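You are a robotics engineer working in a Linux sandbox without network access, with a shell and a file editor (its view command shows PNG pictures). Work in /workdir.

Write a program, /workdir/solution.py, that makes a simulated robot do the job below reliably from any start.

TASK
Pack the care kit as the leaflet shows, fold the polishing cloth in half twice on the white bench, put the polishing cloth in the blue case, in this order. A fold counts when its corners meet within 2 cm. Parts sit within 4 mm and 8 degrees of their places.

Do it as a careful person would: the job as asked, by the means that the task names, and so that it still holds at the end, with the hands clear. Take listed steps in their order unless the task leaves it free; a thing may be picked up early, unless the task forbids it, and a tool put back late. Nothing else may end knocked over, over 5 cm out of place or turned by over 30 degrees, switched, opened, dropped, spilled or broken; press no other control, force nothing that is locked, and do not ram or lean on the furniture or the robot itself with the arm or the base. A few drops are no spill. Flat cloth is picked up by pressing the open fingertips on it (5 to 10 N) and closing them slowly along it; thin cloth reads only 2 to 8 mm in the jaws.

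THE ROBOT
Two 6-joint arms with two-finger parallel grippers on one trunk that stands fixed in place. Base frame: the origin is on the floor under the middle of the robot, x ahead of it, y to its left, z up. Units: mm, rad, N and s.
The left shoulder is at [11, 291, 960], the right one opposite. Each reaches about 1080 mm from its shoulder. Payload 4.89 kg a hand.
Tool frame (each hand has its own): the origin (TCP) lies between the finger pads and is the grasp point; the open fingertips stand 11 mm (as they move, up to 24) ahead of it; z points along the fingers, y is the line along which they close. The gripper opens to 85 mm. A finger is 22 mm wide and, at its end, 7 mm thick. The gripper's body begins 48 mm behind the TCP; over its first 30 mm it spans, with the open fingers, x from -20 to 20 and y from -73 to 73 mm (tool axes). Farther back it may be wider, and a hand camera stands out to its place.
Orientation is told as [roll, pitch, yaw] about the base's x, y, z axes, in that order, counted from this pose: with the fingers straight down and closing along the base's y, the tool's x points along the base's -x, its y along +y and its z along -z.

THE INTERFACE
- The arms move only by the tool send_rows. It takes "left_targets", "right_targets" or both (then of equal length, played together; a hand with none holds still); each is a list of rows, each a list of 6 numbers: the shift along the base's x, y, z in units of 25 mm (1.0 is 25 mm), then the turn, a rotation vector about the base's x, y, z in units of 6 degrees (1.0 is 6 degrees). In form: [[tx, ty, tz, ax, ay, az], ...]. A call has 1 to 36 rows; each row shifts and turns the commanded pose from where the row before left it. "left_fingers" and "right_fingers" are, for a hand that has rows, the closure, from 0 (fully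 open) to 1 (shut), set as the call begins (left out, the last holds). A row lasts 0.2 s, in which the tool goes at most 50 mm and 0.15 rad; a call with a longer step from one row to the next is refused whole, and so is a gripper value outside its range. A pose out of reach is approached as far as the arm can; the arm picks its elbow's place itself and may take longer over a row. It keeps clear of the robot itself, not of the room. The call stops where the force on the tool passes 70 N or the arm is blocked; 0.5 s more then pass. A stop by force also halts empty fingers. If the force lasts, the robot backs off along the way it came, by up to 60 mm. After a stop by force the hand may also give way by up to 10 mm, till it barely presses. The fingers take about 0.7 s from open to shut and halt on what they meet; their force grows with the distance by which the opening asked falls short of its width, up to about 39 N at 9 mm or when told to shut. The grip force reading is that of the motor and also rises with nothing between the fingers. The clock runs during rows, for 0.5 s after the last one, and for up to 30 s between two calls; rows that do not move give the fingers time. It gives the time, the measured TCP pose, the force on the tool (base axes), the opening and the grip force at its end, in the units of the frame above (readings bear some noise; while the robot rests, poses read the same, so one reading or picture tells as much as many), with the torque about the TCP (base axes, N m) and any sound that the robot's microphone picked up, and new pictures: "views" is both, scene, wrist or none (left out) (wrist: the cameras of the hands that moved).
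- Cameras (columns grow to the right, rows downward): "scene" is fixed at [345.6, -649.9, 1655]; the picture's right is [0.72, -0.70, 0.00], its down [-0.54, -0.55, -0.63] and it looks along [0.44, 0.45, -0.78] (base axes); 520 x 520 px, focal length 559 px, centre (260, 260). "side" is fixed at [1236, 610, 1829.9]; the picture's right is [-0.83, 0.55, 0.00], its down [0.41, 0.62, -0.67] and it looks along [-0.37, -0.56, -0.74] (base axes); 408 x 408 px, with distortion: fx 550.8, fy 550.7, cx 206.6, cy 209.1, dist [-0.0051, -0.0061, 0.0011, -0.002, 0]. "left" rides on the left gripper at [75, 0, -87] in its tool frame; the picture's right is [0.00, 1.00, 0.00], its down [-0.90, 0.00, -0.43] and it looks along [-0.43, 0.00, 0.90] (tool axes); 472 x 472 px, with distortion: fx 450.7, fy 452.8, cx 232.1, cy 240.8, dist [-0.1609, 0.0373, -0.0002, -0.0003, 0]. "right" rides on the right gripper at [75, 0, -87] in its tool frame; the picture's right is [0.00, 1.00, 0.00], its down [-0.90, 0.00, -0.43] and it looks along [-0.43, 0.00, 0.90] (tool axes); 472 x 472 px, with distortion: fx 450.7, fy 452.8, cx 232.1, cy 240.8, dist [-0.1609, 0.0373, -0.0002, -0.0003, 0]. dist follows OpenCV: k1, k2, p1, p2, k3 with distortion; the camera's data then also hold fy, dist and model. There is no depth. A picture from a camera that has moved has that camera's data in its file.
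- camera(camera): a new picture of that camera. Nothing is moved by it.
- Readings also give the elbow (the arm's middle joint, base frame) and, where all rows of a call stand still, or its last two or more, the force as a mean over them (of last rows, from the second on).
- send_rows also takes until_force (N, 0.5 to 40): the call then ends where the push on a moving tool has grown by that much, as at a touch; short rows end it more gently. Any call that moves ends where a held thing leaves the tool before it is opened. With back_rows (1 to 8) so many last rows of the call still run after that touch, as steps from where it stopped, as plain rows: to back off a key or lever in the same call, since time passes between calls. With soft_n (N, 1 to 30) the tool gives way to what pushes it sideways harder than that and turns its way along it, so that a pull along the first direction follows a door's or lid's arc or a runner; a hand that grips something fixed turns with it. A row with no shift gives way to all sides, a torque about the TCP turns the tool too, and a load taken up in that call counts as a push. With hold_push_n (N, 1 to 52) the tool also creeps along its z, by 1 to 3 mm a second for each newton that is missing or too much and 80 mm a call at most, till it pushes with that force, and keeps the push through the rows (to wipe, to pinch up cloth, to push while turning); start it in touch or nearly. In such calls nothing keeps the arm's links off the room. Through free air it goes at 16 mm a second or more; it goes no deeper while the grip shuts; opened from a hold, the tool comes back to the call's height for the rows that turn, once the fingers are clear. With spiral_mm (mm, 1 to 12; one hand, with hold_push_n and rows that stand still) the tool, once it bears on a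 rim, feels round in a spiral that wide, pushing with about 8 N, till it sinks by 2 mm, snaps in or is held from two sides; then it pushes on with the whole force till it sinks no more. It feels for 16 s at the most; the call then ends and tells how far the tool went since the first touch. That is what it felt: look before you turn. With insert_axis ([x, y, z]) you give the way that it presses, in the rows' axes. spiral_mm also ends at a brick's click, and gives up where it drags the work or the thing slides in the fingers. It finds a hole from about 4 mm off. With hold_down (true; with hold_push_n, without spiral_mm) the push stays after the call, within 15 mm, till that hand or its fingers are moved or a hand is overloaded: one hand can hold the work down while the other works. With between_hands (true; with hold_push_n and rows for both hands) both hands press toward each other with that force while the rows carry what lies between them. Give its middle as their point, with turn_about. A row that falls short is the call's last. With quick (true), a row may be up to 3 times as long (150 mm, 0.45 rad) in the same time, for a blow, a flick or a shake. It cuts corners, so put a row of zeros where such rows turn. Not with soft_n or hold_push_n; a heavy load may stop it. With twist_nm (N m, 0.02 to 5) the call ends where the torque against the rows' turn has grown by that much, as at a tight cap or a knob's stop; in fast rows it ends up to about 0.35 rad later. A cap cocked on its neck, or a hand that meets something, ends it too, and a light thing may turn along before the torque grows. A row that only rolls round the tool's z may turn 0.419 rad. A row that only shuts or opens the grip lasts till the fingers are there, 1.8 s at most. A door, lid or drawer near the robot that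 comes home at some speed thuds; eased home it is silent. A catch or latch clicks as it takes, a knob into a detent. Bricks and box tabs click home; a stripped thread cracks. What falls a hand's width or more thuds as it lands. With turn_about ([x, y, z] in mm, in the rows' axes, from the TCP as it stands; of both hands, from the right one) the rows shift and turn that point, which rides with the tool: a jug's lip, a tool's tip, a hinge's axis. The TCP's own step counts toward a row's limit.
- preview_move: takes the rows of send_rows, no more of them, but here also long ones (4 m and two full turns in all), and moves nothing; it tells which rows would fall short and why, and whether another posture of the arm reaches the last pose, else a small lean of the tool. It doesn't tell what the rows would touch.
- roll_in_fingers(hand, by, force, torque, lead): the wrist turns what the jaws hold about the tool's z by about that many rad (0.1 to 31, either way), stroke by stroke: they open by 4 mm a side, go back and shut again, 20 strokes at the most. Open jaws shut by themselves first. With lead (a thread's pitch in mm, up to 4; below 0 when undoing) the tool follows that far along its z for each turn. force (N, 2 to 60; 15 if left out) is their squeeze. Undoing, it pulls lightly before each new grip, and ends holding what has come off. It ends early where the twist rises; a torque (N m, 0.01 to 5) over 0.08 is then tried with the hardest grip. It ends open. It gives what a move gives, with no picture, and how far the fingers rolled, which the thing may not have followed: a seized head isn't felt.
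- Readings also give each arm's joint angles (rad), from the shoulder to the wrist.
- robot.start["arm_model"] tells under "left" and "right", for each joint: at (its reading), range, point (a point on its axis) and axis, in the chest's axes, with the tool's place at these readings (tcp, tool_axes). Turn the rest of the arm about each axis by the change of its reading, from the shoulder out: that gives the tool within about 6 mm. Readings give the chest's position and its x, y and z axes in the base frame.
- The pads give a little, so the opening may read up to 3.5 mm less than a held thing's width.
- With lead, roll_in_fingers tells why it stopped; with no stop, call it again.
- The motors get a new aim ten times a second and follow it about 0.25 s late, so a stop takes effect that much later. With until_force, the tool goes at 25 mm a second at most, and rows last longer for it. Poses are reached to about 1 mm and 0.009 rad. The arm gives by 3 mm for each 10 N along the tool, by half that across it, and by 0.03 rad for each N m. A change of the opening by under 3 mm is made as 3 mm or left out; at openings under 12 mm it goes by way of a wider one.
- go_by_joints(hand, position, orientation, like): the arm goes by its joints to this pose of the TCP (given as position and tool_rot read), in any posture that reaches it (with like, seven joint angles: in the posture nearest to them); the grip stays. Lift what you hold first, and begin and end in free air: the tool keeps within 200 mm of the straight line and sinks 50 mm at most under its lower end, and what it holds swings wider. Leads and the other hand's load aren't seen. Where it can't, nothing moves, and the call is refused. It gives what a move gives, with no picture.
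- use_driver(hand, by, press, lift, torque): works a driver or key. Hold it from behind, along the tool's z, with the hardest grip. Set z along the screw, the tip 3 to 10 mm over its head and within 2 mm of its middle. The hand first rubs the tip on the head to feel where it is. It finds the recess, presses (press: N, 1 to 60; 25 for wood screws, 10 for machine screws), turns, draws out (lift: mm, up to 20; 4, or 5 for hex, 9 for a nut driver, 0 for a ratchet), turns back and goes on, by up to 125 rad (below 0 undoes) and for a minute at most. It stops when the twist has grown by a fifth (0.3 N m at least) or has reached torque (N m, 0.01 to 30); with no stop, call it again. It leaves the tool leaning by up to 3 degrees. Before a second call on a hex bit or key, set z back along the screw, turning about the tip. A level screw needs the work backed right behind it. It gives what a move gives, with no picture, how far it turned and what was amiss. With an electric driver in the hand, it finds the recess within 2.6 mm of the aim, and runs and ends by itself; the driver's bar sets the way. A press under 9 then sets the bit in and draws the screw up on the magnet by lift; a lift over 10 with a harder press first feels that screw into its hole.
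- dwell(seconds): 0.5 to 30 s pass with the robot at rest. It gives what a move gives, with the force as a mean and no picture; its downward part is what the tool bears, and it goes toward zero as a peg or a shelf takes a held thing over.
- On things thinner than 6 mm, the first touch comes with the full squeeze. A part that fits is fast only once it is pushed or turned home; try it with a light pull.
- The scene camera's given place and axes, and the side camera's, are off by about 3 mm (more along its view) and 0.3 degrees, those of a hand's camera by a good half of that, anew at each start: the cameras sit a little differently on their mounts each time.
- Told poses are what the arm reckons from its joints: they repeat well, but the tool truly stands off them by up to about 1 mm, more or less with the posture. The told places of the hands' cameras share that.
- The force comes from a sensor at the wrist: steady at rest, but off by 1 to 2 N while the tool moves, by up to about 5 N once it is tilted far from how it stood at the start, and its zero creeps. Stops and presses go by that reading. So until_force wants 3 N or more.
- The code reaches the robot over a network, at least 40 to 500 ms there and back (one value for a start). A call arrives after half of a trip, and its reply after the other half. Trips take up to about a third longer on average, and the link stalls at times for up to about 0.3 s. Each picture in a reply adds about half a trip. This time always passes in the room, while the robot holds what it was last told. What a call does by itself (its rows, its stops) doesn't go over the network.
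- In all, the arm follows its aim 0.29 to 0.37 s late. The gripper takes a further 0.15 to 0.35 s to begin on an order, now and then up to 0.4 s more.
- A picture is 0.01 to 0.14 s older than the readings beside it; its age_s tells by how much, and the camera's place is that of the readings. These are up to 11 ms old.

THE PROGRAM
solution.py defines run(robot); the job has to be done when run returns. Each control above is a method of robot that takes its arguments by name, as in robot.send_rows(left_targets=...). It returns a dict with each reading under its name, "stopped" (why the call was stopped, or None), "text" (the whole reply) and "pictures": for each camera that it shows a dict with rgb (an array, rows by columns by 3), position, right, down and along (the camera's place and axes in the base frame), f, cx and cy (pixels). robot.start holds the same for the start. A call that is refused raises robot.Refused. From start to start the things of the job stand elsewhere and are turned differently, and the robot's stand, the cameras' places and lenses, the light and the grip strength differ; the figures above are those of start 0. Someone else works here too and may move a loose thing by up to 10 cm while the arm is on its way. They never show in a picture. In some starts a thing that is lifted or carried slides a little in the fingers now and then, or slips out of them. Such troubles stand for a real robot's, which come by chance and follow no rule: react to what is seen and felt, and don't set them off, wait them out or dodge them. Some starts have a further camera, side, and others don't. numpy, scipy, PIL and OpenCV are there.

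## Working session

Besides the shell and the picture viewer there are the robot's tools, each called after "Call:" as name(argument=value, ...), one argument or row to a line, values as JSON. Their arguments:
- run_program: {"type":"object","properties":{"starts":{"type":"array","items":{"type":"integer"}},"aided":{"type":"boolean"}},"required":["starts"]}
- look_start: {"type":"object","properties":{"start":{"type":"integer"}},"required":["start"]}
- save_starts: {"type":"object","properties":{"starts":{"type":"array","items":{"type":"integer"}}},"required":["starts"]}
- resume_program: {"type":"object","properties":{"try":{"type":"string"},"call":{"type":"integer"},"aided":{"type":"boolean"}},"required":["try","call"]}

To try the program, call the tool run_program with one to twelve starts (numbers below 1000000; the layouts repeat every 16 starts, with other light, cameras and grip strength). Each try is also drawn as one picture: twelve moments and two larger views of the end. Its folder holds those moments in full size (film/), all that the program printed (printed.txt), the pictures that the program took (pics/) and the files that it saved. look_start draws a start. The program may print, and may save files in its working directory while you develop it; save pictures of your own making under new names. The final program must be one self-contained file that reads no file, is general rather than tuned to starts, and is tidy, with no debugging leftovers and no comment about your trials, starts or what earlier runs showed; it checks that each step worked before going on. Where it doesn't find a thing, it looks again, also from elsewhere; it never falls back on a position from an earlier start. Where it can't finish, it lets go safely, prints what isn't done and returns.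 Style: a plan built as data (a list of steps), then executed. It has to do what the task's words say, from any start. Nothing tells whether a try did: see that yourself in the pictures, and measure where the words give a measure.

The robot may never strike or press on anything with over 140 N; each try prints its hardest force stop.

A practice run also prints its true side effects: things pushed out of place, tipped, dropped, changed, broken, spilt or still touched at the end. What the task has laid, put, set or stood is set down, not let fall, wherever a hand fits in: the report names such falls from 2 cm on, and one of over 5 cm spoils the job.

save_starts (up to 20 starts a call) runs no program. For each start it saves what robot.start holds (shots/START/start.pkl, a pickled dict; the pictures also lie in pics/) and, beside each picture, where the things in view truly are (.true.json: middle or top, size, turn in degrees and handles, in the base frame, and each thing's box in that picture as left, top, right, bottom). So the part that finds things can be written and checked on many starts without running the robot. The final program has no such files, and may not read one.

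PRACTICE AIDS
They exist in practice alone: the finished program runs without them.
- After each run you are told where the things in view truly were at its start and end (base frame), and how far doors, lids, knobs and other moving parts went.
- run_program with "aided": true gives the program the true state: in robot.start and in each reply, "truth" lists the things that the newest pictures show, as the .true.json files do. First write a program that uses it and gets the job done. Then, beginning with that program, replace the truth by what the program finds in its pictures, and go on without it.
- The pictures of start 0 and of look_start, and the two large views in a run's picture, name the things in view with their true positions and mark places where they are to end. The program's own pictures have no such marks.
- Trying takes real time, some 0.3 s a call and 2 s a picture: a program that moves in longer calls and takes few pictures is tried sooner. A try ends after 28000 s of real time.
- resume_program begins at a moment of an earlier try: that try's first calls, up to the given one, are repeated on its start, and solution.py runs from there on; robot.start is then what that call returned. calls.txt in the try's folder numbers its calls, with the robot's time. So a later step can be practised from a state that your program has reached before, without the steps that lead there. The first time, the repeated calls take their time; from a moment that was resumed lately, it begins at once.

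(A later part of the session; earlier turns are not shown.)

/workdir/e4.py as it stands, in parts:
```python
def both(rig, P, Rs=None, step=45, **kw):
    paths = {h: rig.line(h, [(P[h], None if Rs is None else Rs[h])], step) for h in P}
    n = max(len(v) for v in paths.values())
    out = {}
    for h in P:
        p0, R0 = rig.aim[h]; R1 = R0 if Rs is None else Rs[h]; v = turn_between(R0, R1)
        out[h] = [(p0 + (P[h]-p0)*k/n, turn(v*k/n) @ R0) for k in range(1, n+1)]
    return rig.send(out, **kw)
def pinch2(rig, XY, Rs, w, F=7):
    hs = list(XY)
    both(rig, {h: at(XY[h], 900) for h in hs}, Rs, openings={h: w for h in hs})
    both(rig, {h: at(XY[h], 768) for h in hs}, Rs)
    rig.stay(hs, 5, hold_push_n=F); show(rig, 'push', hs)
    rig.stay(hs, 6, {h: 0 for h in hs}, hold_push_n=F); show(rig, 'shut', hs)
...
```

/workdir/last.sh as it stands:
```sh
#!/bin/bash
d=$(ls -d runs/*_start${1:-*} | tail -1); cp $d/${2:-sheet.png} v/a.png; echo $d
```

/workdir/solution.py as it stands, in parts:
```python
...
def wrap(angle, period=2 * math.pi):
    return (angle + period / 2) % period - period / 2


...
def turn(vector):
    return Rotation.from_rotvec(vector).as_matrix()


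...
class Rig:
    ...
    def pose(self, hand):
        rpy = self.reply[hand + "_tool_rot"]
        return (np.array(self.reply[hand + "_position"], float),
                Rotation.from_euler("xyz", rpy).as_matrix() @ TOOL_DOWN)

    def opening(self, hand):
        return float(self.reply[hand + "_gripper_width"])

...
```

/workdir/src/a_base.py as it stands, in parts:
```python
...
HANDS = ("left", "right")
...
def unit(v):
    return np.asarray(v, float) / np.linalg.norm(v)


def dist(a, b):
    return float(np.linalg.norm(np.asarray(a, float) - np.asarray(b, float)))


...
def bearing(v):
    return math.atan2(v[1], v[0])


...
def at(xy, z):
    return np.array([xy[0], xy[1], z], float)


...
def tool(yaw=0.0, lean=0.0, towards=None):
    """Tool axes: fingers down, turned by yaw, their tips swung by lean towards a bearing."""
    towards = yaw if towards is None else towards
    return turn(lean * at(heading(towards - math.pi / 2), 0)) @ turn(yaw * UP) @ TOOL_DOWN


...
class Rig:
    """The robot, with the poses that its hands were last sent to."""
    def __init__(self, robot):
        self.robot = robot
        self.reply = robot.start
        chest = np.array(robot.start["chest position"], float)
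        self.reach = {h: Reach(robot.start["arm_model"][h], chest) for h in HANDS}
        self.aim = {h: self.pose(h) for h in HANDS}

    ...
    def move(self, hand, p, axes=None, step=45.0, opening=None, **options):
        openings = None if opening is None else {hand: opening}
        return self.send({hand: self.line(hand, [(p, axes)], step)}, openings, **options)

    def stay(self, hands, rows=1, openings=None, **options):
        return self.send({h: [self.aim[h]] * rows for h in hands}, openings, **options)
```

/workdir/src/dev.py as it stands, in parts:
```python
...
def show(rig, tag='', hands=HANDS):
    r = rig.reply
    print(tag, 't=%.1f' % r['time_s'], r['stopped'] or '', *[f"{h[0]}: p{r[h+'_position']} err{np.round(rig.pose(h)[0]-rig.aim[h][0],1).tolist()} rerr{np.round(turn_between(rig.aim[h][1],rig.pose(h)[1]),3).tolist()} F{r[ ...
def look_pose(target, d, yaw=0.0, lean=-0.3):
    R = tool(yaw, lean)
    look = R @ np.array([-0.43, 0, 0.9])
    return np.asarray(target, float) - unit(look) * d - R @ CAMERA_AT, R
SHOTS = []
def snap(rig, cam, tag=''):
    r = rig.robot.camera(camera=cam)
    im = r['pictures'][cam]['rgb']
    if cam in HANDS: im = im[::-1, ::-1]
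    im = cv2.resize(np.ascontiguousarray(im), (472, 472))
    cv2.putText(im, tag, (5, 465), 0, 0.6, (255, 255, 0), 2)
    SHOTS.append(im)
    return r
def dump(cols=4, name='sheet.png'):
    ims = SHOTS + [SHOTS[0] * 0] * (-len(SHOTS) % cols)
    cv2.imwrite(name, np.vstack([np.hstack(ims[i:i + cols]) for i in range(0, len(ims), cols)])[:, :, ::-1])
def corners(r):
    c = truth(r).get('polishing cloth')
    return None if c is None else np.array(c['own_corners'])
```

Call:
run_program(
  starts=[4],
  aided=true,
)

```text
start 4: the program ran to its end; ended at 22 s after 21 calls; force stops 0; side effects: none; picture: runs/006_start4/film.png
truly, at the start (base frame, mm): care case middle [771.0, -457.0, 752.0], turned -157.0 degrees; glass cleaner bottle middle [796.0, -159.0, 778.0], turned 46.0 degrees; brass gland middle [953.0, -211.0, 759.0], turned -60.0 degrees; grease tub middle [891.0, -194.0, 758.0], turned -55.0 degrees; stopping plug middle [663.0, -172.0, 754.0], turned -176.0 degrees; drying capsule middle [667.0, -226.0, 761.0], turned 141.0 degrees; touch-up paint pot middle [809.0, -236.0, 758.0], turned 78.0 degrees; polishing cloth middle [768.0, 102.0, 741.0], its own corners [[569.0, 254.0, 741.0], [618.0, -86.0, 741.0], [957.0, -44.0, 741.0], [908.0, 296.0, 741.0]], 100% lying open; white bench top [907.0, -50.0, 740.0], turned -90.0 degrees; blue case top [758.0, -429.0, 744.0], turned -157.0 degrees
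truly, at the end (base frame, mm): care case middle [771.0, -457.0, 752.0], turned -157.0 degrees; glass cleaner bottle middle [796.0, -159.0, 778.0], turned 46.0 degrees; brass gland middle [953.0, -211.0, 759.0], turned -60.0 degrees; grease tub middle [891.0, -194.0, 758.0], turned -55.0 degrees; stopping plug middle [663.0, -172.0, 754.0], turned -176.0 degrees; drying capsule middle [667.0, -226.0, 761.0], turned 141.0 degrees; touch-up paint pot middle [809.0, -236.0, 758.0], turned 78.0 degrees; polishing cloth middle [764.0, 102.0, 743.0], its own corners [[809.0, 284.0, 754.0], [859.0, -52.0, 753.0], [864.0, -56.0, 741.0], [814.0, 284.0, 741.0]], 50% lying open; white bench top [907.0, -50.0, 740.0], turned -90.0 degrees; blue case top [758.0, -429.0, 744.0], turned -157.0 degrees; leaflet middle [1119.0, -176.0, 873.0], turned -92.0 degrees
push t=6.4  l: p[579.9, 240.5, 764.6] err[0.0, 0.0, 0.0] rerr[0.0, 0.0, 0.0] F[-0.3, -2.0, 7.7] w29.9 g0.1 r: p[626.2, -71.1, 764.9] err[0.0, 0.0, 0.0] rerr[0.0, 0.0, 0.0] F[0.1, -0.1, 7.1] w29.9 g0.2
shut t=8.9  l: p[582.2, 240.4, 765.8] err[0.0, 0.0, 0.0] rerr[0.0, 0.0, 0.0] F[3.6, 0.3, 6.2] w2.5 g38.3 r: p[627.3, -71.2, 766.1] err[0.0, 0.0, 0.0] rerr[0.0, 0.0, 0.0] F[3.3, 0.2, 7.8] w2.2 g39.2
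[[580.0, 255.0, 741.0], [629.0, -84.0, 741.0], [945.0, -48.0, 741.0], [896.0, 293.0, 741.0]]
up t=11.7  l: p[596.7, 243.8, 951.7] err[-2.8, 0.1, -3.3] rerr[0.003, 0.007, -0.002] F[-0.7, -0.7, -0.5] w2.2 g38.9 r: p[643.2, -68.3, 950.9] err[-1.9, 0.2, -4.1] rerr[0.001, 0.008, -0.0] F[0.1, 1.2, -0.2] w2.2 g38.7
[[594.0, 259.0, 927.0], [644.0, -81.0, 925.0], [864.0, -56.0, 741.0], [814.0, 284.0, 741.0]]
[[742.0, 276.0, 827.0], [793.0, -63.0, 826.0], [864.0, -56.0, 741.0], [814.0, 284.0, 741.0]]
down t=17.6  l: p[802.7, 269.4, 770.2] err[-3.1, 0.5, -2.8] rerr[0.003, 0.007, -0.002] F[0.5, 0.3, 1.4] w2.5 g38.7 r: p[850.8, -42.6, 769.4] err[-1.6, 0.7, -3.6] rerr[0.003, 0.008, -0.0] F[-0.4, 0.9, 1.0] w2.2 g39.1
[[801.0, 284.0, 745.0], [852.0, -55.0, 744.0], [864.0, -56.0, 741.0], [814.0, 284.0, 742.0]]
[[809.0, 284.0, 754.0], [859.0, -52.0, 753.0], [864.0, -56.0, 741.0], [814.0, 284.0, 741.0]]
```

```bash
cd /workdir; ./last.sh
```

```text
runs/006_start4
```

View /workdir/v/a.png

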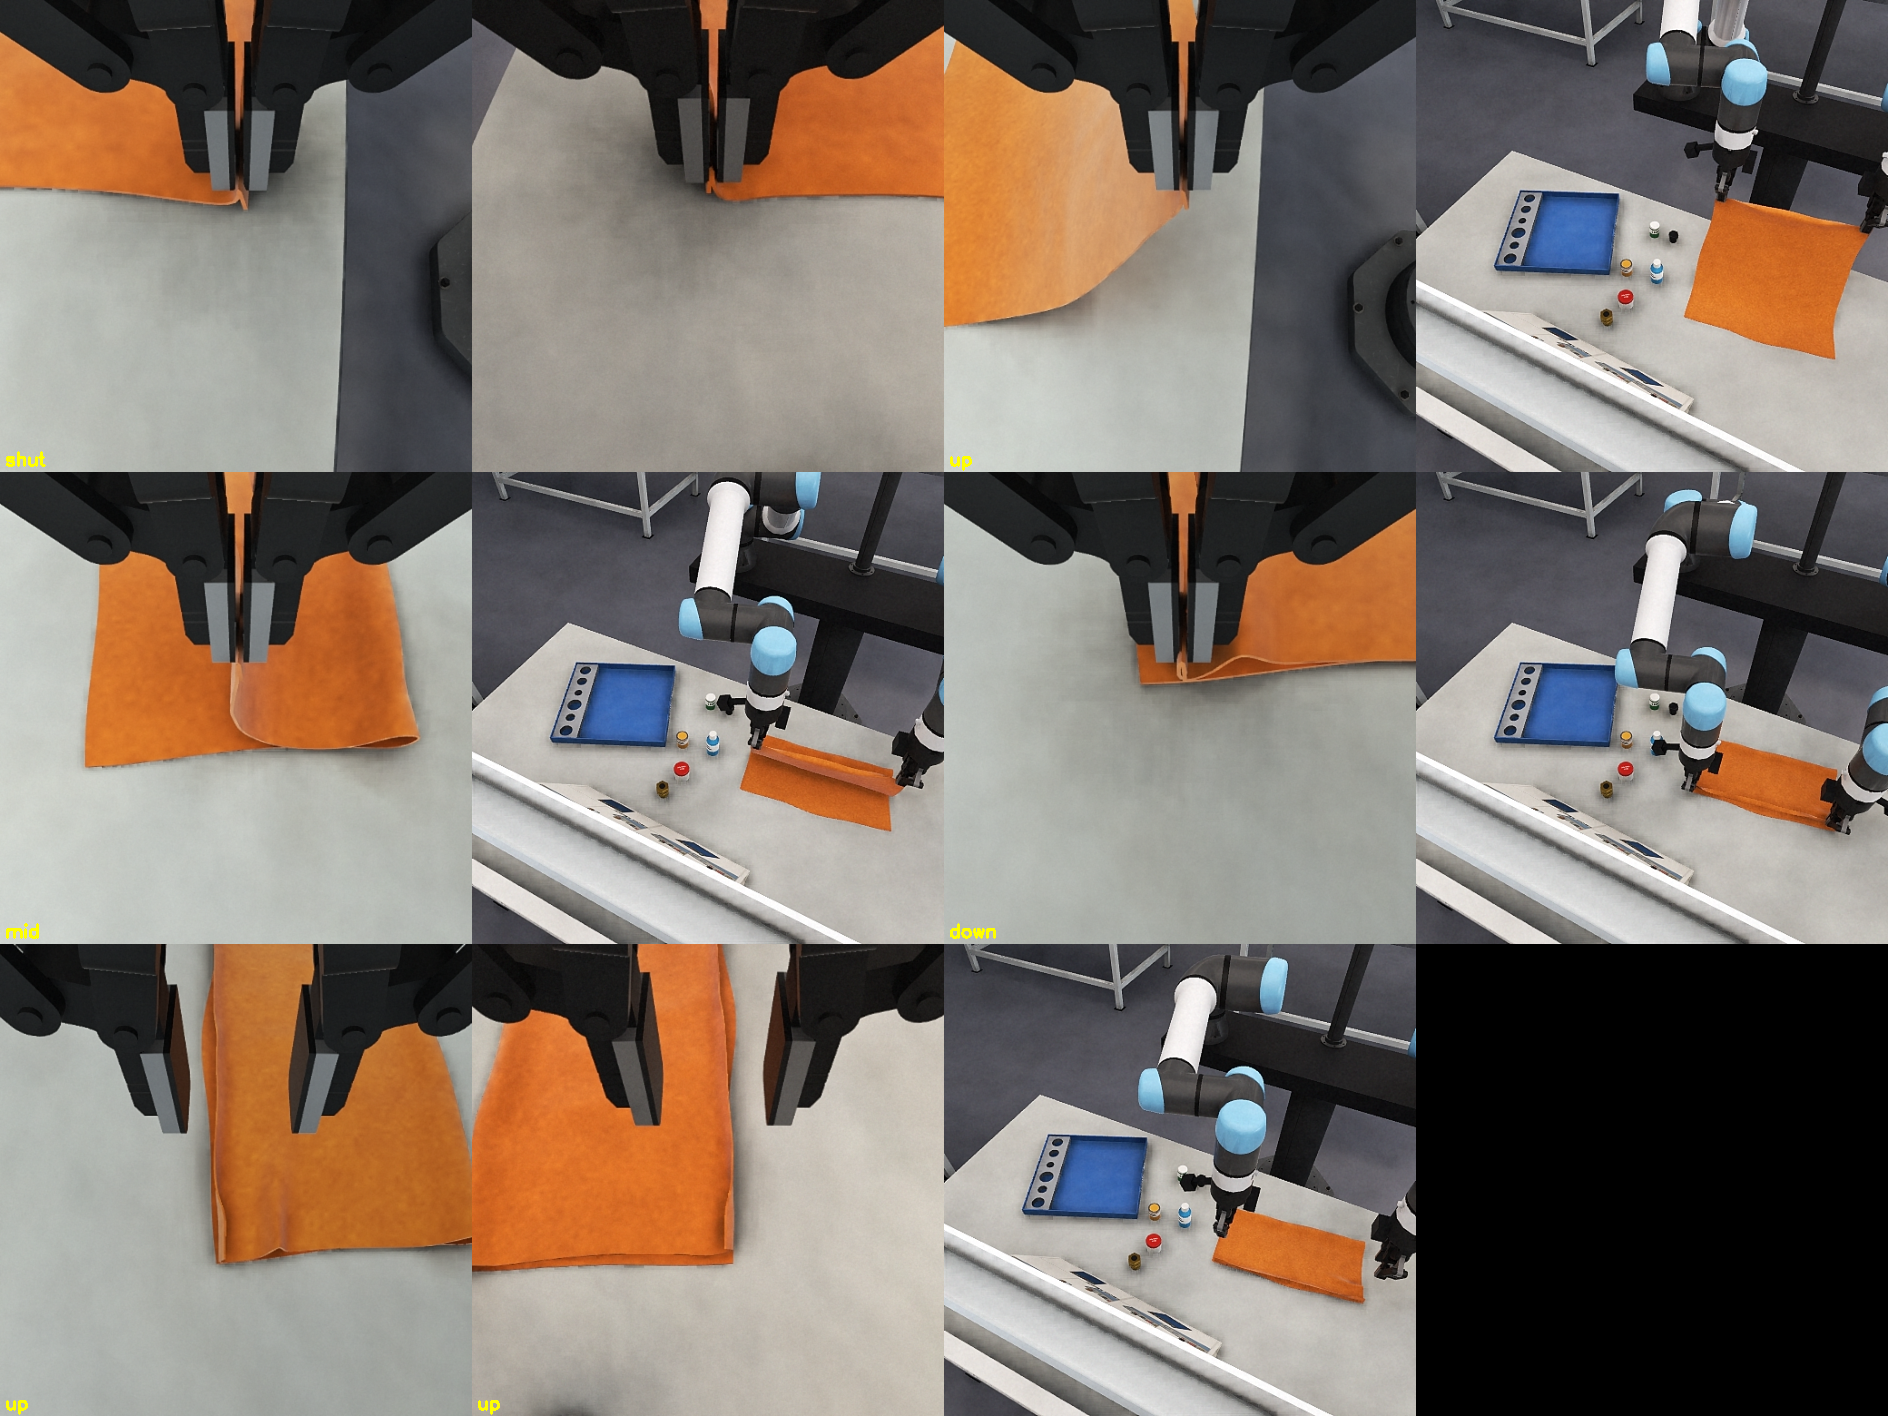

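```bash
cd /workdir; python3 - <<'E'
import pickle
d=pickle.load(open('shots/0/start.pkl','rb'))
open('src/dev.py','a').write('ARM_MODEL = %r\n' % d['arm_model'] + '''
def resumed(robot):
    if 'arm_model' not in robot.start: robot.start['arm_model'] = ARM_MODEL
    if 'chest position' not in robot.start:
        keep = dict(robot.start); robot.start.update(robot.dwell(seconds=0.5))
    return Rig(robot)
''')
s=open('e4.py').read()
open('src/dev.py','a').write(s[:s.index('def run')])
E
cat > e5.py <<'E'
def run(robot):
    rig = resumed(robot)
    robot.dwell(seconds=5)
    C = corners(snap(rig, 'scene')); print(C.tolist()); C = C[:, :2]
    v = unit(C[3]-C[2]); u = np.array([v[1], -v[0]]); a = bearing(u)
    rig.move('right', [600, -400, 1000], tool(0))
    h = 'left'
    xy = C[3] - 80*u - 9*v
    pinch2(rig, {h: xy}, {h: tool(a)}, 30)
    snap(rig, h, 'shut')
    rig.move(h, at(xy - 150*v, 765+150), step=20)
    snap(rig, h, 'up'); C = corners(snap(rig, 'scene')); print(C.tolist())
    G = C[2,:2] - 80*u
    rig.move(h, at(G + 70*v, 765+90), step=20)
    snap(rig, h, 'mid'); C = corners(snap(rig, 'scene')); print(C.tolist())
    rig.move(h, at(G + 10*v, 765+12), step=15)
    snap(rig, h, 'down'); C = corners(snap(rig, 'scene')); print(C.tolist())
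    rig.stay([h], 4, {h: 30})
    rig.move(h, at(G + 10*v, 900), step=25)
    snap(rig, h, 'up'); C = corners(snap(rig, 'scene')); print(C.tolist())
    rig.move(h, *look_pose(at(G+85*v, 740), 330, a, -0.3), opening=85); snap(rig, h)
    rig.move(h, *look_pose(at(G+80*u, 740), 200, a-1.6, -0.1), opening=85); snap(rig, h)
    dump()
E
cat src/a_base.py src/dev.py e5.py > solution.py; tail -3 runs/006_start4/calls.txt
```

```text
19 21.8 s camera
20 21.9 s camera
21 21.9 s camera
```

Call:
resume_program(
  try="006_start4",
  call=18,
  aided=true,
)

```text
start 4: the program ran to its end; ended at 54 s after 25 calls; force stops 0; side effects: none; picture: runs/007_start4/film.png
truly, at the start (base frame, mm): care case middle [771.0, -457.0, 752.0], turned -157.0 degrees; glass cleaner bottle middle [796.0, -159.0, 778.0], turned 46.0 degrees; brass gland middle [953.0, -211.0, 759.0], turned -60.0 degrees; grease tub middle [891.0, -194.0, 758.0], turned -55.0 degrees; stopping plug middle [663.0, -172.0, 754.0], turned -176.0 degrees; drying capsule middle [667.0, -226.0, 761.0], turned 141.0 degrees; touch-up paint pot middle [809.0, -236.0, 758.0], turned 78.0 degrees; polishing cloth middle [768.0, 102.0, 741.0], its own corners [[569.0, 254.0, 741.0], [618.0, -86.0, 741.0], [957.0, -44.0, 741.0], [908.0, 296.0, 741.0]], 100% lying open; white bench top [907.0, -50.0, 740.0], turned -90.0 degrees; blue case top [758.0, -429.0, 744.0], turned -157.0 degrees
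truly, at the end (base frame, mm): care case middle [771.0, -457.0, 752.0], turned -157.0 degrees; glass cleaner bottle middle [796.0, -159.0, 778.0], turned 46.0 degrees; brass gland middle [953.0, -211.0, 759.0], turned -60.0 degrees; grease tub middle [891.0, -194.0, 758.0], turned -55.0 degrees; stopping plug middle [663.0, -172.0, 754.0], turned -176.0 degrees; drying capsule middle [667.0, -226.0, 761.0], turned 141.0 degrees; touch-up paint pot middle [809.0, -236.0, 758.0], turned 78.0 degrees; polishing cloth middle [775.0, 35.0, 748.0], its own corners [[768.0, 22.0, 754.0], [857.0, -40.0, 754.0], [860.0, -56.0, 741.0], [857.0, 126.0, 741.0]], 30% lying open; white bench top [907.0, -50.0, 740.0], turned -90.0 degrees; blue case top [758.0, -429.0, 744.0], turned -157.0 degrees; leaflet middle [1119.0, -176.0, 873.0], turned -92.0 degrees
[[809.0, 284.0, 754.0], [859.0, -52.0, 753.0], [864.0, -56.0, 741.0], [814.0, 284.0, 741.0]]
push t=36.8  l: p[736.2, 263.7, 765.5] err[0.0, 0.0, 0.0] rerr[0.0, 0.0, 0.0] F[-2.0, 0.0, 6.8] w30.2 g0.6
shut t=39.4  l: p[737.0, 263.4, 766.2] err[0.0, 0.0, 0.0] rerr[0.0, 0.0, 0.0] F[1.1, -1.1, 6.1] w1.1 g38.8
[[731.0, 140.0, 804.0], [857.0, -40.0, 754.0], [860.0, -56.0, 741.0], [842.0, 166.0, 741.0]]
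[[757.0, 48.0, 761.0], [857.0, -40.0, 754.0], [860.0, -56.0, 741.0], [862.0, 129.0, 741.0]]
[[768.0, 13.0, 752.0], [858.0, -40.0, 754.0], [860.0, -56.0, 741.0], [857.0, 126.0, 741.0]]
[[768.0, 22.0, 754.0], [857.0, -40.0, 754.0], [860.0, -56.0, 741.0], [857.0, 126.0, 741.0]]
```

```bash
cd /workdir; ./last.sh
```

```text
runs/007_start4
```

View /workdir/v/a.png

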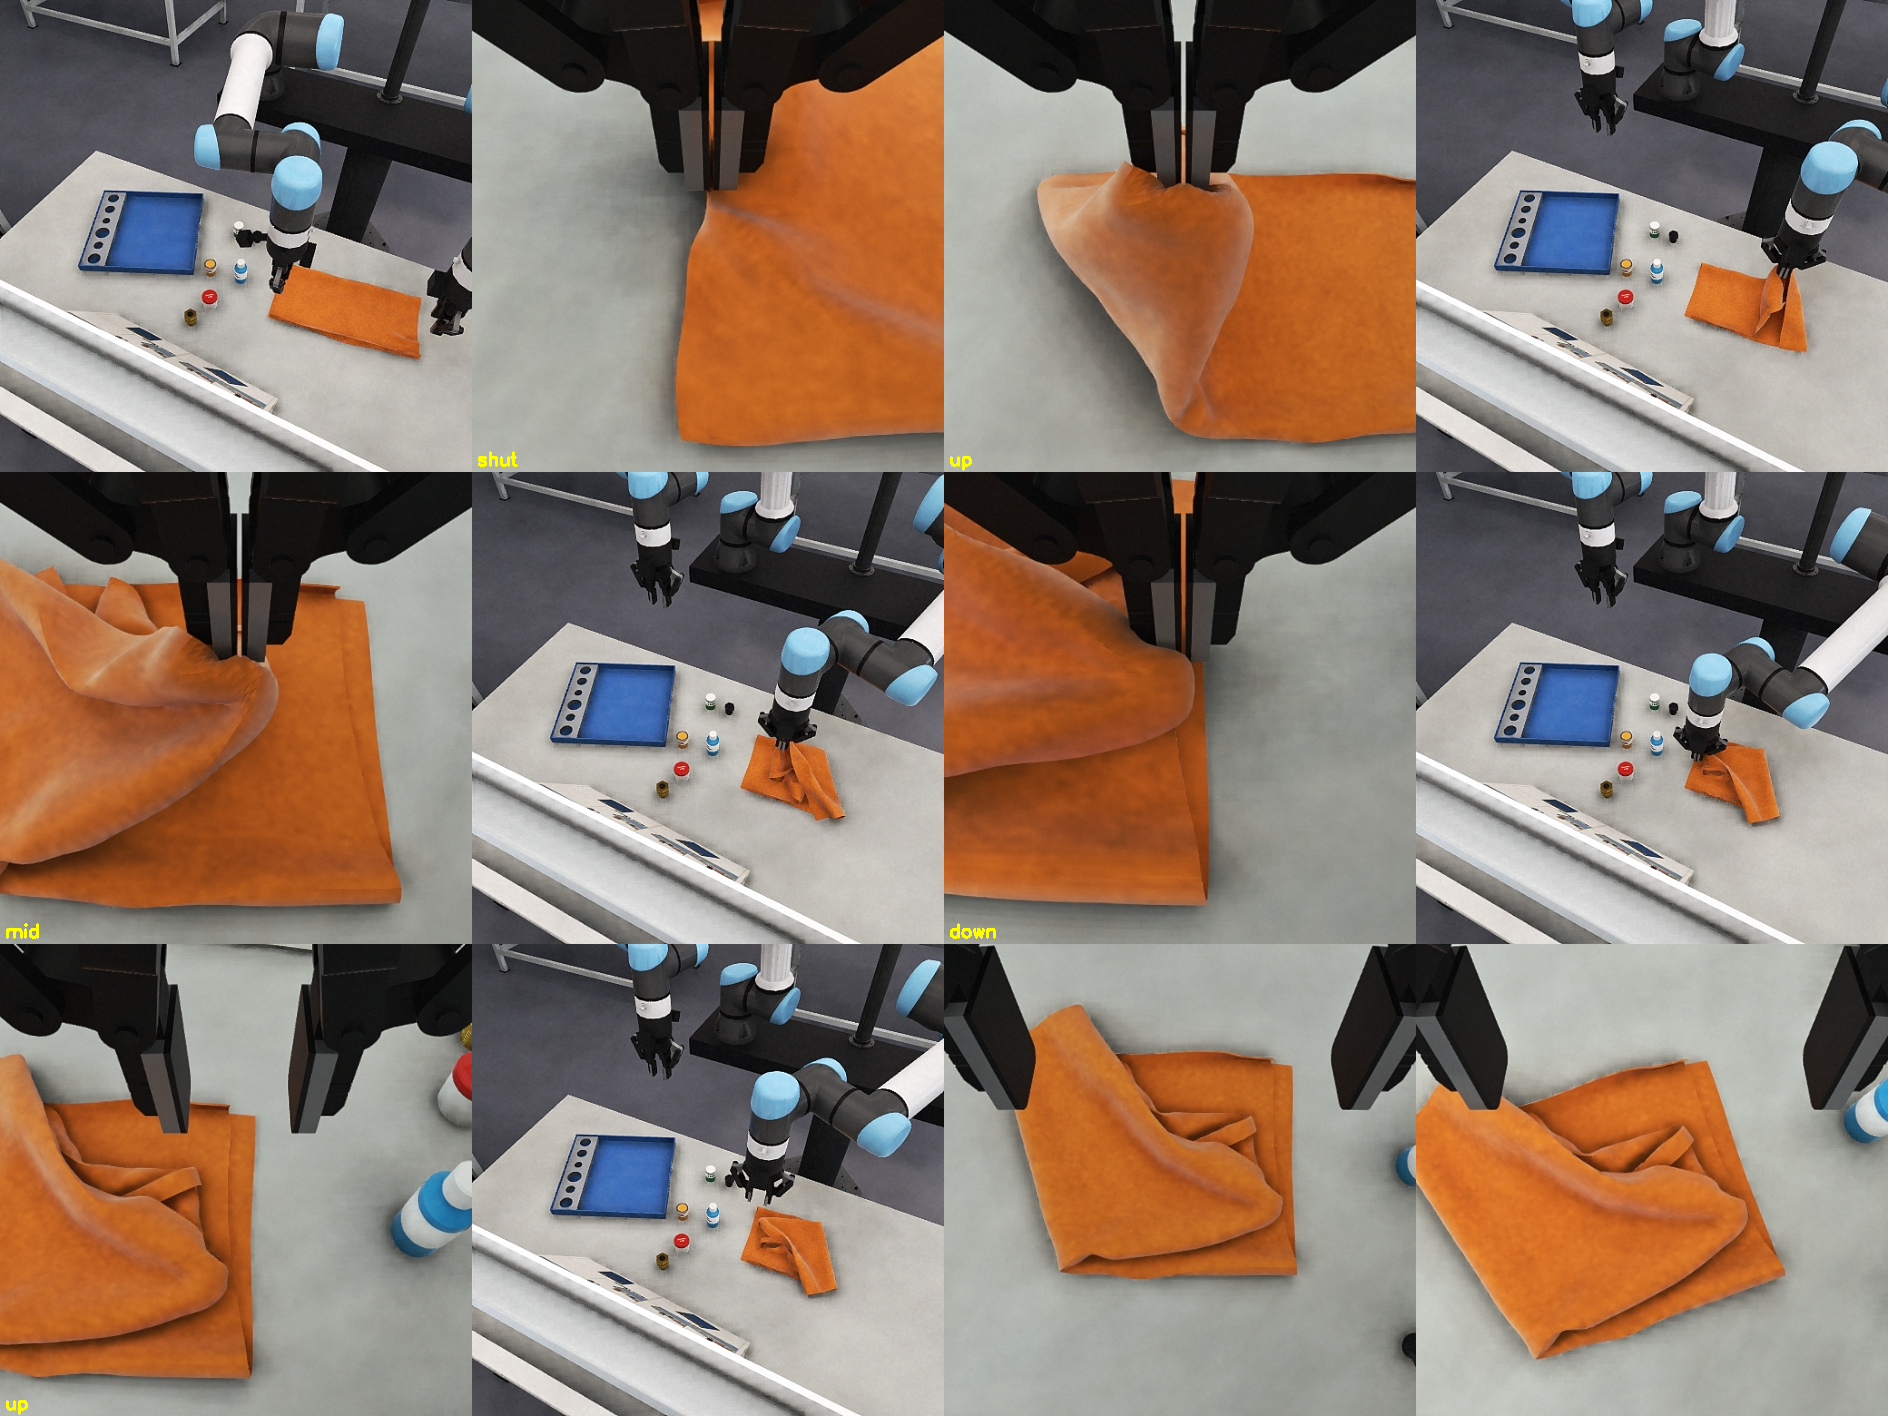

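```bash
cd /workdir; cat > src/b_view.py <<'E'


# ---------------------------------------------------------------- pictures

class View:
    """One picture with its camera; mount is a small correction (shift, turn) in the camera's axes."""

    def __init__(self, picture, mount=np.zeros(6)):
        self.picture = picture
        self.rgb = np.asarray(picture["rgb"], np.float32)
        u, _, vt = np.linalg.svd(np.array([picture[k] for k in ("right", "down", "along")], float).T)
        self.position = np.array(picture["position"], float) + u @ vt @ mount[:3]
        self.axes = u @ vt @ turn(mount[3:])
        self.focal = np.array([picture["f"], picture.get("fy", picture["f"])], float)
        self.centre = np.array([picture["cx"], picture["cy"]], float) - 0.5
        self.lens = np.array(picture.get("dist", [0.0] * 5), float)

    def project(self, points):
        """Pixels of base-frame points; far outside the picture for those that can't be seen."""
        local = (np.asarray(points, float) - self.position) @ self.axes
        depth = np.maximum(local[..., 2], 1e-3)
        x, y = np.clip(local[..., 0] / depth, -1.2, 1.2), np.clip(local[..., 1] / depth, -1.2, 1.2)
        k1, k2, p1, p2, k3 = self.lens
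        r2 = x * x + y * y
        radial = 1 + r2 * (k1 + r2 * (k2 + r2 * k3))
        bent = np.stack([x * radial + 2 * p1 * x * y + p2 * (r2 + 2 * x * x),
                         y * radial + p1 * (r2 + 2 * y * y) + 2 * p2 * x * y], -1)
        return np.where(local[..., 2:] > 1, bent * self.focal + self.centre, -1e3)

    def locate(self, pixels, z):
        """Where the rays through pixels meet the level z."""
        matrix = np.array([[self.focal[0], 0, self.centre[0]], [0, self.focal[1], self.centre[1]], [0, 0, 1]])
        flat = cv2.undistortPointsIter(np.asarray(pixels, float).reshape(-1, 1, 2), matrix, self.lens, None, None,
                                       (cv2.TERM_CRITERIA_COUNT, 20, 0)).reshape(-1, 2)
        rays = np.c_[flat, np.ones(len(flat))] @ self.axes.T
        return self.position[:2] + rays[:, :2] * ((z - self.position[2]) / rays[:, 2])[:, None]

    def sample(self, image, points, outside=0.0):
        """Values of an image of this view at a 2-D array of base-frame points."""
        pixels = self.project(points).astype(np.float32)
        return cv2.remap(np.asarray(image, np.float32), pixels[..., 0], pixels[..., 1], cv2.INTER_LINEAR,
                         borderMode=cv2.BORDER_CONSTANT, borderValue=[outside] * 3)


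def orange(rgb):
    """How much a colour is that of the cloth: near 0 for grey, about 0.5 for the cloth."""
    return (rgb[..., 0] - rgb[..., 2]) / (rgb.sum(-1) + 30)
E
cat >> src/dev.py <<'E'
def edge_along(rig, h, xy, out):
    v = View(rig.robot.camera(camera=h)['pictures'][h])
    s = np.arange(-30, 30, 0.25)
    P = np.array([[at(xy + out * k, 741) for k in s]])
    o = v.sample(orange(v.rgb), P)[0]
    return xy + out * s[np.nonzero(o > 0.28)[0].max()]
def crop(rig, h, tag):
    r = rig.robot.camera(camera=h)
    im = cv2.resize(np.ascontiguousarray(r['pictures'][h]['rgb'][::-1, ::-1][120:330, 135:345]), (315, 315), interpolation=cv2.INTER_CUBIC)
    cv2.putText(im, tag, (5, 308), 0, 0.5, (0, 0, 255), 2); SHOTS.append(im)
    return r
def trial(rig, h, xy, out, w, gap, tilt, F, steps=(0,), yaw0=0.0, keep=False):
    yaw = bearing(out) + np.pi / 2; yaw = yaw0 + wrap(yaw - yaw0, np.pi)
    R = tool(yaw)
    rig.move(h, at(xy, 810), R, opening=w)
    e = edge_along(rig, h, xy, out)
    R = tool(yaw, -tilt, bearing(out))
    tip = at(e + out * (gap - w / 2), 742.5 + abs(np.sin(tilt)) * (w / 2 + 7))
    rig.move(h, tip - 23.3 * R[:, 2], R)
    rig.stay([h], 4, hold_push_n=F); z = rig.pose(h)[0][2]
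    for s in steps: rig.stay([h], 5 if s == 0 else 2, {h: s}, hold_push_n=F)
    p = rig.pose(h)[0]
    rig.move(h, p + at(-out * 4, 22), step=10)
    tag = f'w{w} g{gap} t{tilt} F{F} n{len(steps)}: {rig.opening(h)}'
    print(tag, z, p[2]); r = crop(rig, h, tag)
    if keep: return r
    rig.move(h, p + at(-out * 4, 4), step=10); rig.stay([h], 3, {h: 30}); rig.move(h, p + at(-out * 4, 25))
    return crop(rig, h, '')
E
cat > mk.sh <<'E'
#!/bin/bash
cat src/[a-c]_*.py src/dev.py $1 > solution.py; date
E
chmod +x mk.sh
cat > e6.py <<'E'
def run(robot):
    rig = Rig(robot); C = corners(robot.start)[:, :2]
    h = 'left'; rig.move(h, [600, 300, 900], tool(0))
    V = [(3,0,.04,30,3,0.0,7,(0,)), (3,0,.5,30,3,0.08,7,(0,)), (3,0,.96,30,3,0.2,7,(0,)),
         (1,2,.04,20,3,0.08,7,(0,)), (1,2,.5,45,3,0.08,7,(0,)), (1,2,.96,30,3,0.08,15,(0,)),
         (0,1,.3,30,3,0.08,7,(22,14,0)), (0,1,.7,30,-7,0.0,7,(0,))]
    for i, j, t, *par in V:
        d = unit(C[j]-C[i]); out = np.array([d[1], -d[0]])
        r = trial(rig, h, C[i] + (C[j]-C[i])*t, out, *par)
        c = corners(r)
        if c is not None: C = c[:, :2]
    dump(6)
E
./mk.sh e6.py
```

```text
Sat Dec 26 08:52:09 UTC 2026
```

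Call:
run_program(
  starts=[3],
  aided=true,
)

```text
start 3: the program ran to its end; ended at 124 s after 91 calls; force stops 0; side effects: none; picture: runs/008_start3/film.png
truly, at the start (base frame, mm): care case middle [620.0, -248.0, 752.0], turned -96.0 degrees; glass cleaner bottle middle [788.0, -36.0, 778.0], turned -177.0 degrees; brass gland middle [409.0, -29.0, 759.0], turned 172.0 degrees; grease tub middle [500.0, -20.0, 758.0], turned -145.0 degrees; stopping plug middle [607.0, -20.0, 754.0], turned -3.0 degrees; drying capsule middle [714.0, 9.0, 761.0], turned 92.0 degrees; touch-up paint pot middle [683.0, -54.0, 758.0], turned -74.0 degrees; polishing cloth middle [621.0, 279.0, 741.0], its own corners [[446.0, 458.0, 741.0], [446.0, 115.0, 741.0], [787.0, 107.0, 741.0], [788.0, 451.0, 741.0]], 100% lying open; white bench top [757.0, 100.0, 740.0], turned -90.0 degrees; blue case top [590.0, -244.0, 744.0], turned -96.0 degrees; leaflet middle [982.0, 39.0, 873.0], turned -91.0 degrees
truly, at the end (base frame, mm): care case middle [620.0, -248.0, 752.0], turned -96.0 degrees; glass cleaner bottle middle [788.0, -36.0, 778.0], turned -177.0 degrees; brass gland middle [409.0, -29.0, 759.0], turned 172.0 degrees; grease tub middle [500.0, -20.0, 758.0], turned -145.0 degrees; stopping plug middle [607.0, -20.0, 754.0], turned -3.0 degrees; drying capsule middle [714.0, 9.0, 761.0], turned 92.0 degrees; touch-up paint pot middle [683.0, -54.0, 758.0], turned -74.0 degrees; polishing cloth middle [621.0, 286.0, 742.0], its own corners [[452.0, 457.0, 741.0], [453.0, 132.0, 742.0], [781.0, 119.0, 741.0], [782.0, 450.0, 742.0]], 94% lying open; white bench top [757.0, 100.0, 740.0], turned -90.0 degrees; blue case top [590.0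, -244.0, 744.0], turned -96.0 degrees
w30 g3 t0.0 F7 n1: 2.4 765.1 765.5
w30 g3 t0.08 F7 n1: 1.5 764.9 768.1
w30 g3 t0.2 F7 n1: 0.0 767.0 764.5
w20 g3 t0.08 F7 n1: 0.0 765.4 765.3
w45 g3 t0.08 F7 n1: 2.4 764.1 766.0
w30 g3 t0.08 F15 n1: 0.0 764.2 765.4
w30 g3 t0.08 F7 n3: 0.0 765.1 765.8
w30 g-7 t0.0 F7 n1: 2.4 764.8 766.0
```

```bash
cd /workdir; ./last.sh
```

```text
runs/008_start3
```

View /workdir/v/a.png

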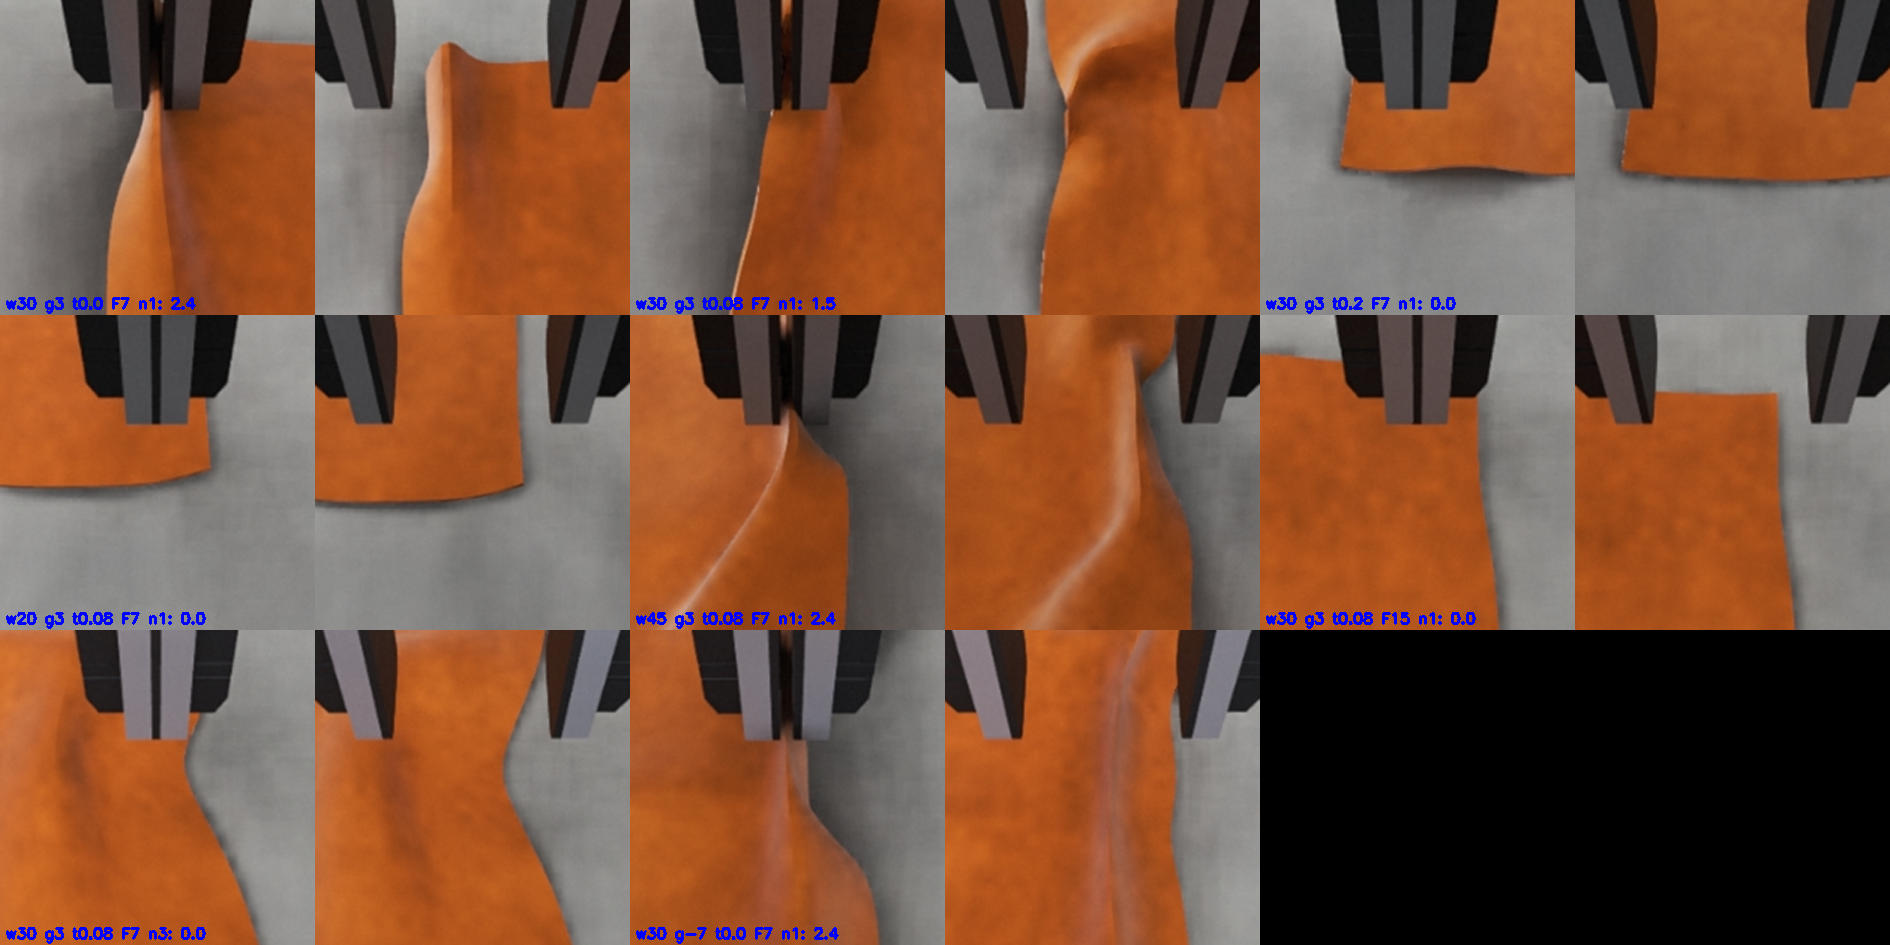

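```bash
cd /workdir; cat > e7.py <<'E'
def run(robot):
    rig = resumed(robot)
    C = np.array([[809,284],[859,-52],[864,-56],[814,284.]])
    v = unit(C[3]-C[2]); u = np.array([v[1], -v[0]]); a = bearing(u)
    rig.move('right', [600, -400, 1000], tool(0))
    h = 'left'; rig.move(h, [700, 250, 880], tool(a))
    trial(rig, h, C[3]-u*35, v, 50, -8, 0.0, 10)
    trial(rig, h, C[3]-u*150, v, 36, 3, 0.0, 7)
    rig.move(h, [700, 100, 830])
    trial(rig, h, C[2]-u*35, -v, 36, 3, 0.0, 25)
    trial(rig, h, C[2]-u*110, -v, 45, -8, 0.0, 6, (39, 33, 27, 21, 15, 0))
    dump(4)
E
./mk.sh e7.py
```

```text
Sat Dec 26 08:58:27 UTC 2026
```

Call:
resume_program(
  try="006_start4",
  call=18,
  aided=true,
)

```text
start 4: the program ran to its end; ended at 97 s after 52 calls; force stops 0; side effects: ck cloth is still touched; picture: runs/009_start4/film.png
truly, at the start (base frame, mm): care case middle [771.0, -457.0, 752.0], turned -157.0 degrees; glass cleaner bottle middle [796.0, -159.0, 778.0], turned 46.0 degrees; brass gland middle [953.0, -211.0, 759.0], turned -60.0 degrees; grease tub middle [891.0, -194.0, 758.0], turned -55.0 degrees; stopping plug middle [663.0, -172.0, 754.0], turned -176.0 degrees; drying capsule middle [667.0, -226.0, 761.0], turned 141.0 degrees; touch-up paint pot middle [809.0, -236.0, 758.0], turned 78.0 degrees; polishing cloth middle [768.0, 102.0, 741.0], its own corners [[569.0, 254.0, 741.0], [618.0, -86.0, 741.0], [957.0, -44.0, 741.0], [908.0, 296.0, 741.0]], 100% lying open; white bench top [907.0, -50.0, 740.0], turned -90.0 degrees; blue case top [758.0, -429.0, 744.0], turned -157.0 degrees
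truly, at the end (base frame, mm): care case middle [771.0, -457.0, 752.0], turned -157.0 degrees; glass cleaner bottle middle [796.0, -159.0, 778.0], turned 46.0 degrees; brass gland middle [953.0, -211.0, 759.0], turned -60.0 degrees; grease tub middle [891.0, -194.0, 758.0], turned -55.0 degrees; stopping plug middle [663.0, -172.0, 754.0], turned -176.0 degrees; drying capsule middle [667.0, -226.0, 761.0], turned 141.0 degrees; touch-up paint pot middle [809.0, -236.0, 758.0], turned 78.0 degrees; polishing cloth middle [768.0, 102.0, 744.0], its own corners [[797.0, 279.0, 754.0], [877.0, -36.0, 752.0], [859.0, -55.0, 742.0], [811.0, 280.0, 741.0]], 49% lying open; white bench top [907.0, -50.0, 740.0], turned -90.0 degrees; blue case top [758.0, -429.0, 744.0], turned -157.0 degrees; leaflet middle [1119.0, -176.0, 873.0], turned -92.0 degrees
w50 g-8 t0.0 F10 n1: 2.2 762.9 766.2
w36 g3 t0.0 F7 n1: 2.5 763.8 765.9
w36 g3 t0.0 F25 n1: 2.2 763.2 765.6
w45 g-8 t0.0 F6 n6: 2.5 763.5 766.1
```

```bash
cd /workdir; ./last.sh
```

```text
runs/009_start4
```

View /workdir/v/a.png

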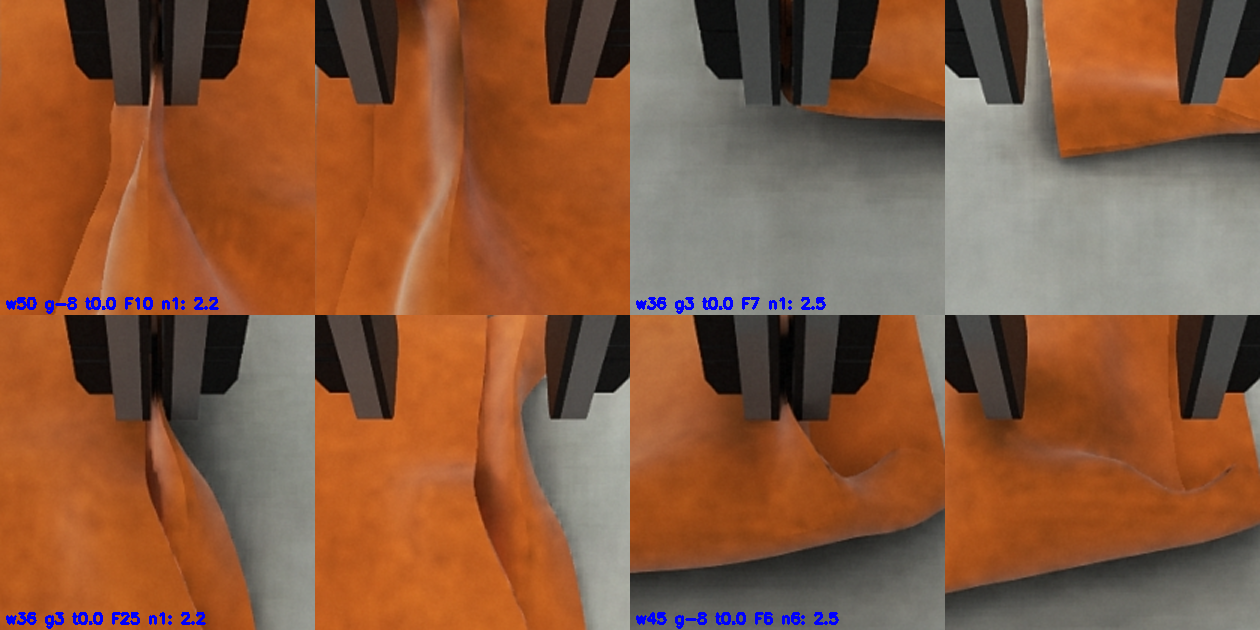

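```bash
cd /workdir; cat >> src/dev.py <<'E'
def P(tag, r):
    c = corners(r); print(tag, None if c is None else c.astype(int).tolist()); return c
def gather(rig, XY, Rs, w, F=7):
    hs = list(XY)
    both(rig, {h: at(XY[h], 860) for h in hs}, Rs, openings={h: w for h in hs})
    both(rig, {h: at(XY[h], 765) for h in hs}, Rs)
    rig.stay(hs, 3, hold_push_n=F); show(rig, 'push', hs)
    rig.stay(hs, 5, {h: 0 for h in hs}, hold_push_n=F); show(rig, 'shut', hs)
E
cat > e8.py <<'E'
def run(robot):
    rig = Rig(robot); C = corners(robot.start)[:, :2]
    u = unit(C[2]-C[1]+C[3]-C[0]); v = np.array([-u[1], u[0]]); a = bearing(u)
    m = 10
    XY = {'left': C[0] + m*unit(u-v), 'right': C[1] + m*unit(u+v)}
    Rs = {'left': tool(a-np.pi/4), 'right': tool(a+np.pi/4)}
    gather(rig, XY, Rs, 50)
    snap(rig, 'left', 'shut'); P('shut', snap(rig, 'right'))
    W = dist(XY['left'], XY['right'])/2
    Rs = {'left': tool(-np.pi/4), 'right': tool(np.pi/4)}
    def go(x, z, step=20): both(rig, {'left': np.array([x, 100+W, 765+z]), 'right': np.array([x, 100-W, 765+z])}, Rs, step)
    go(620, 200); snap(rig, 'left', 'up'); go(620, 360); show(rig)
    P('hang', snap(rig, 'scene'))
    go(660, 325); go(820, 200); 
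    P('laid', snap(rig, 'scene'))
    go(770, 150);  C = P('back', snap(rig, 'scene'))
    x0 = C[2:, 0].mean() + 7
    go(x0+70, 80); snap(rig, 'left'); go(x0, 8, 12); snap(rig, 'left');  P('down', snap(rig, 'right'))
    rig.stay(HANDS, 4, {h: 40 for h in HANDS}); go(x0, 110, 25)
    snap(rig, 'left'); snap(rig, 'right'); P('end', snap(rig, 'scene'))
    dump()
E
./mk.sh e8.py
```

```text
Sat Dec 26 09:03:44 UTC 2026
```

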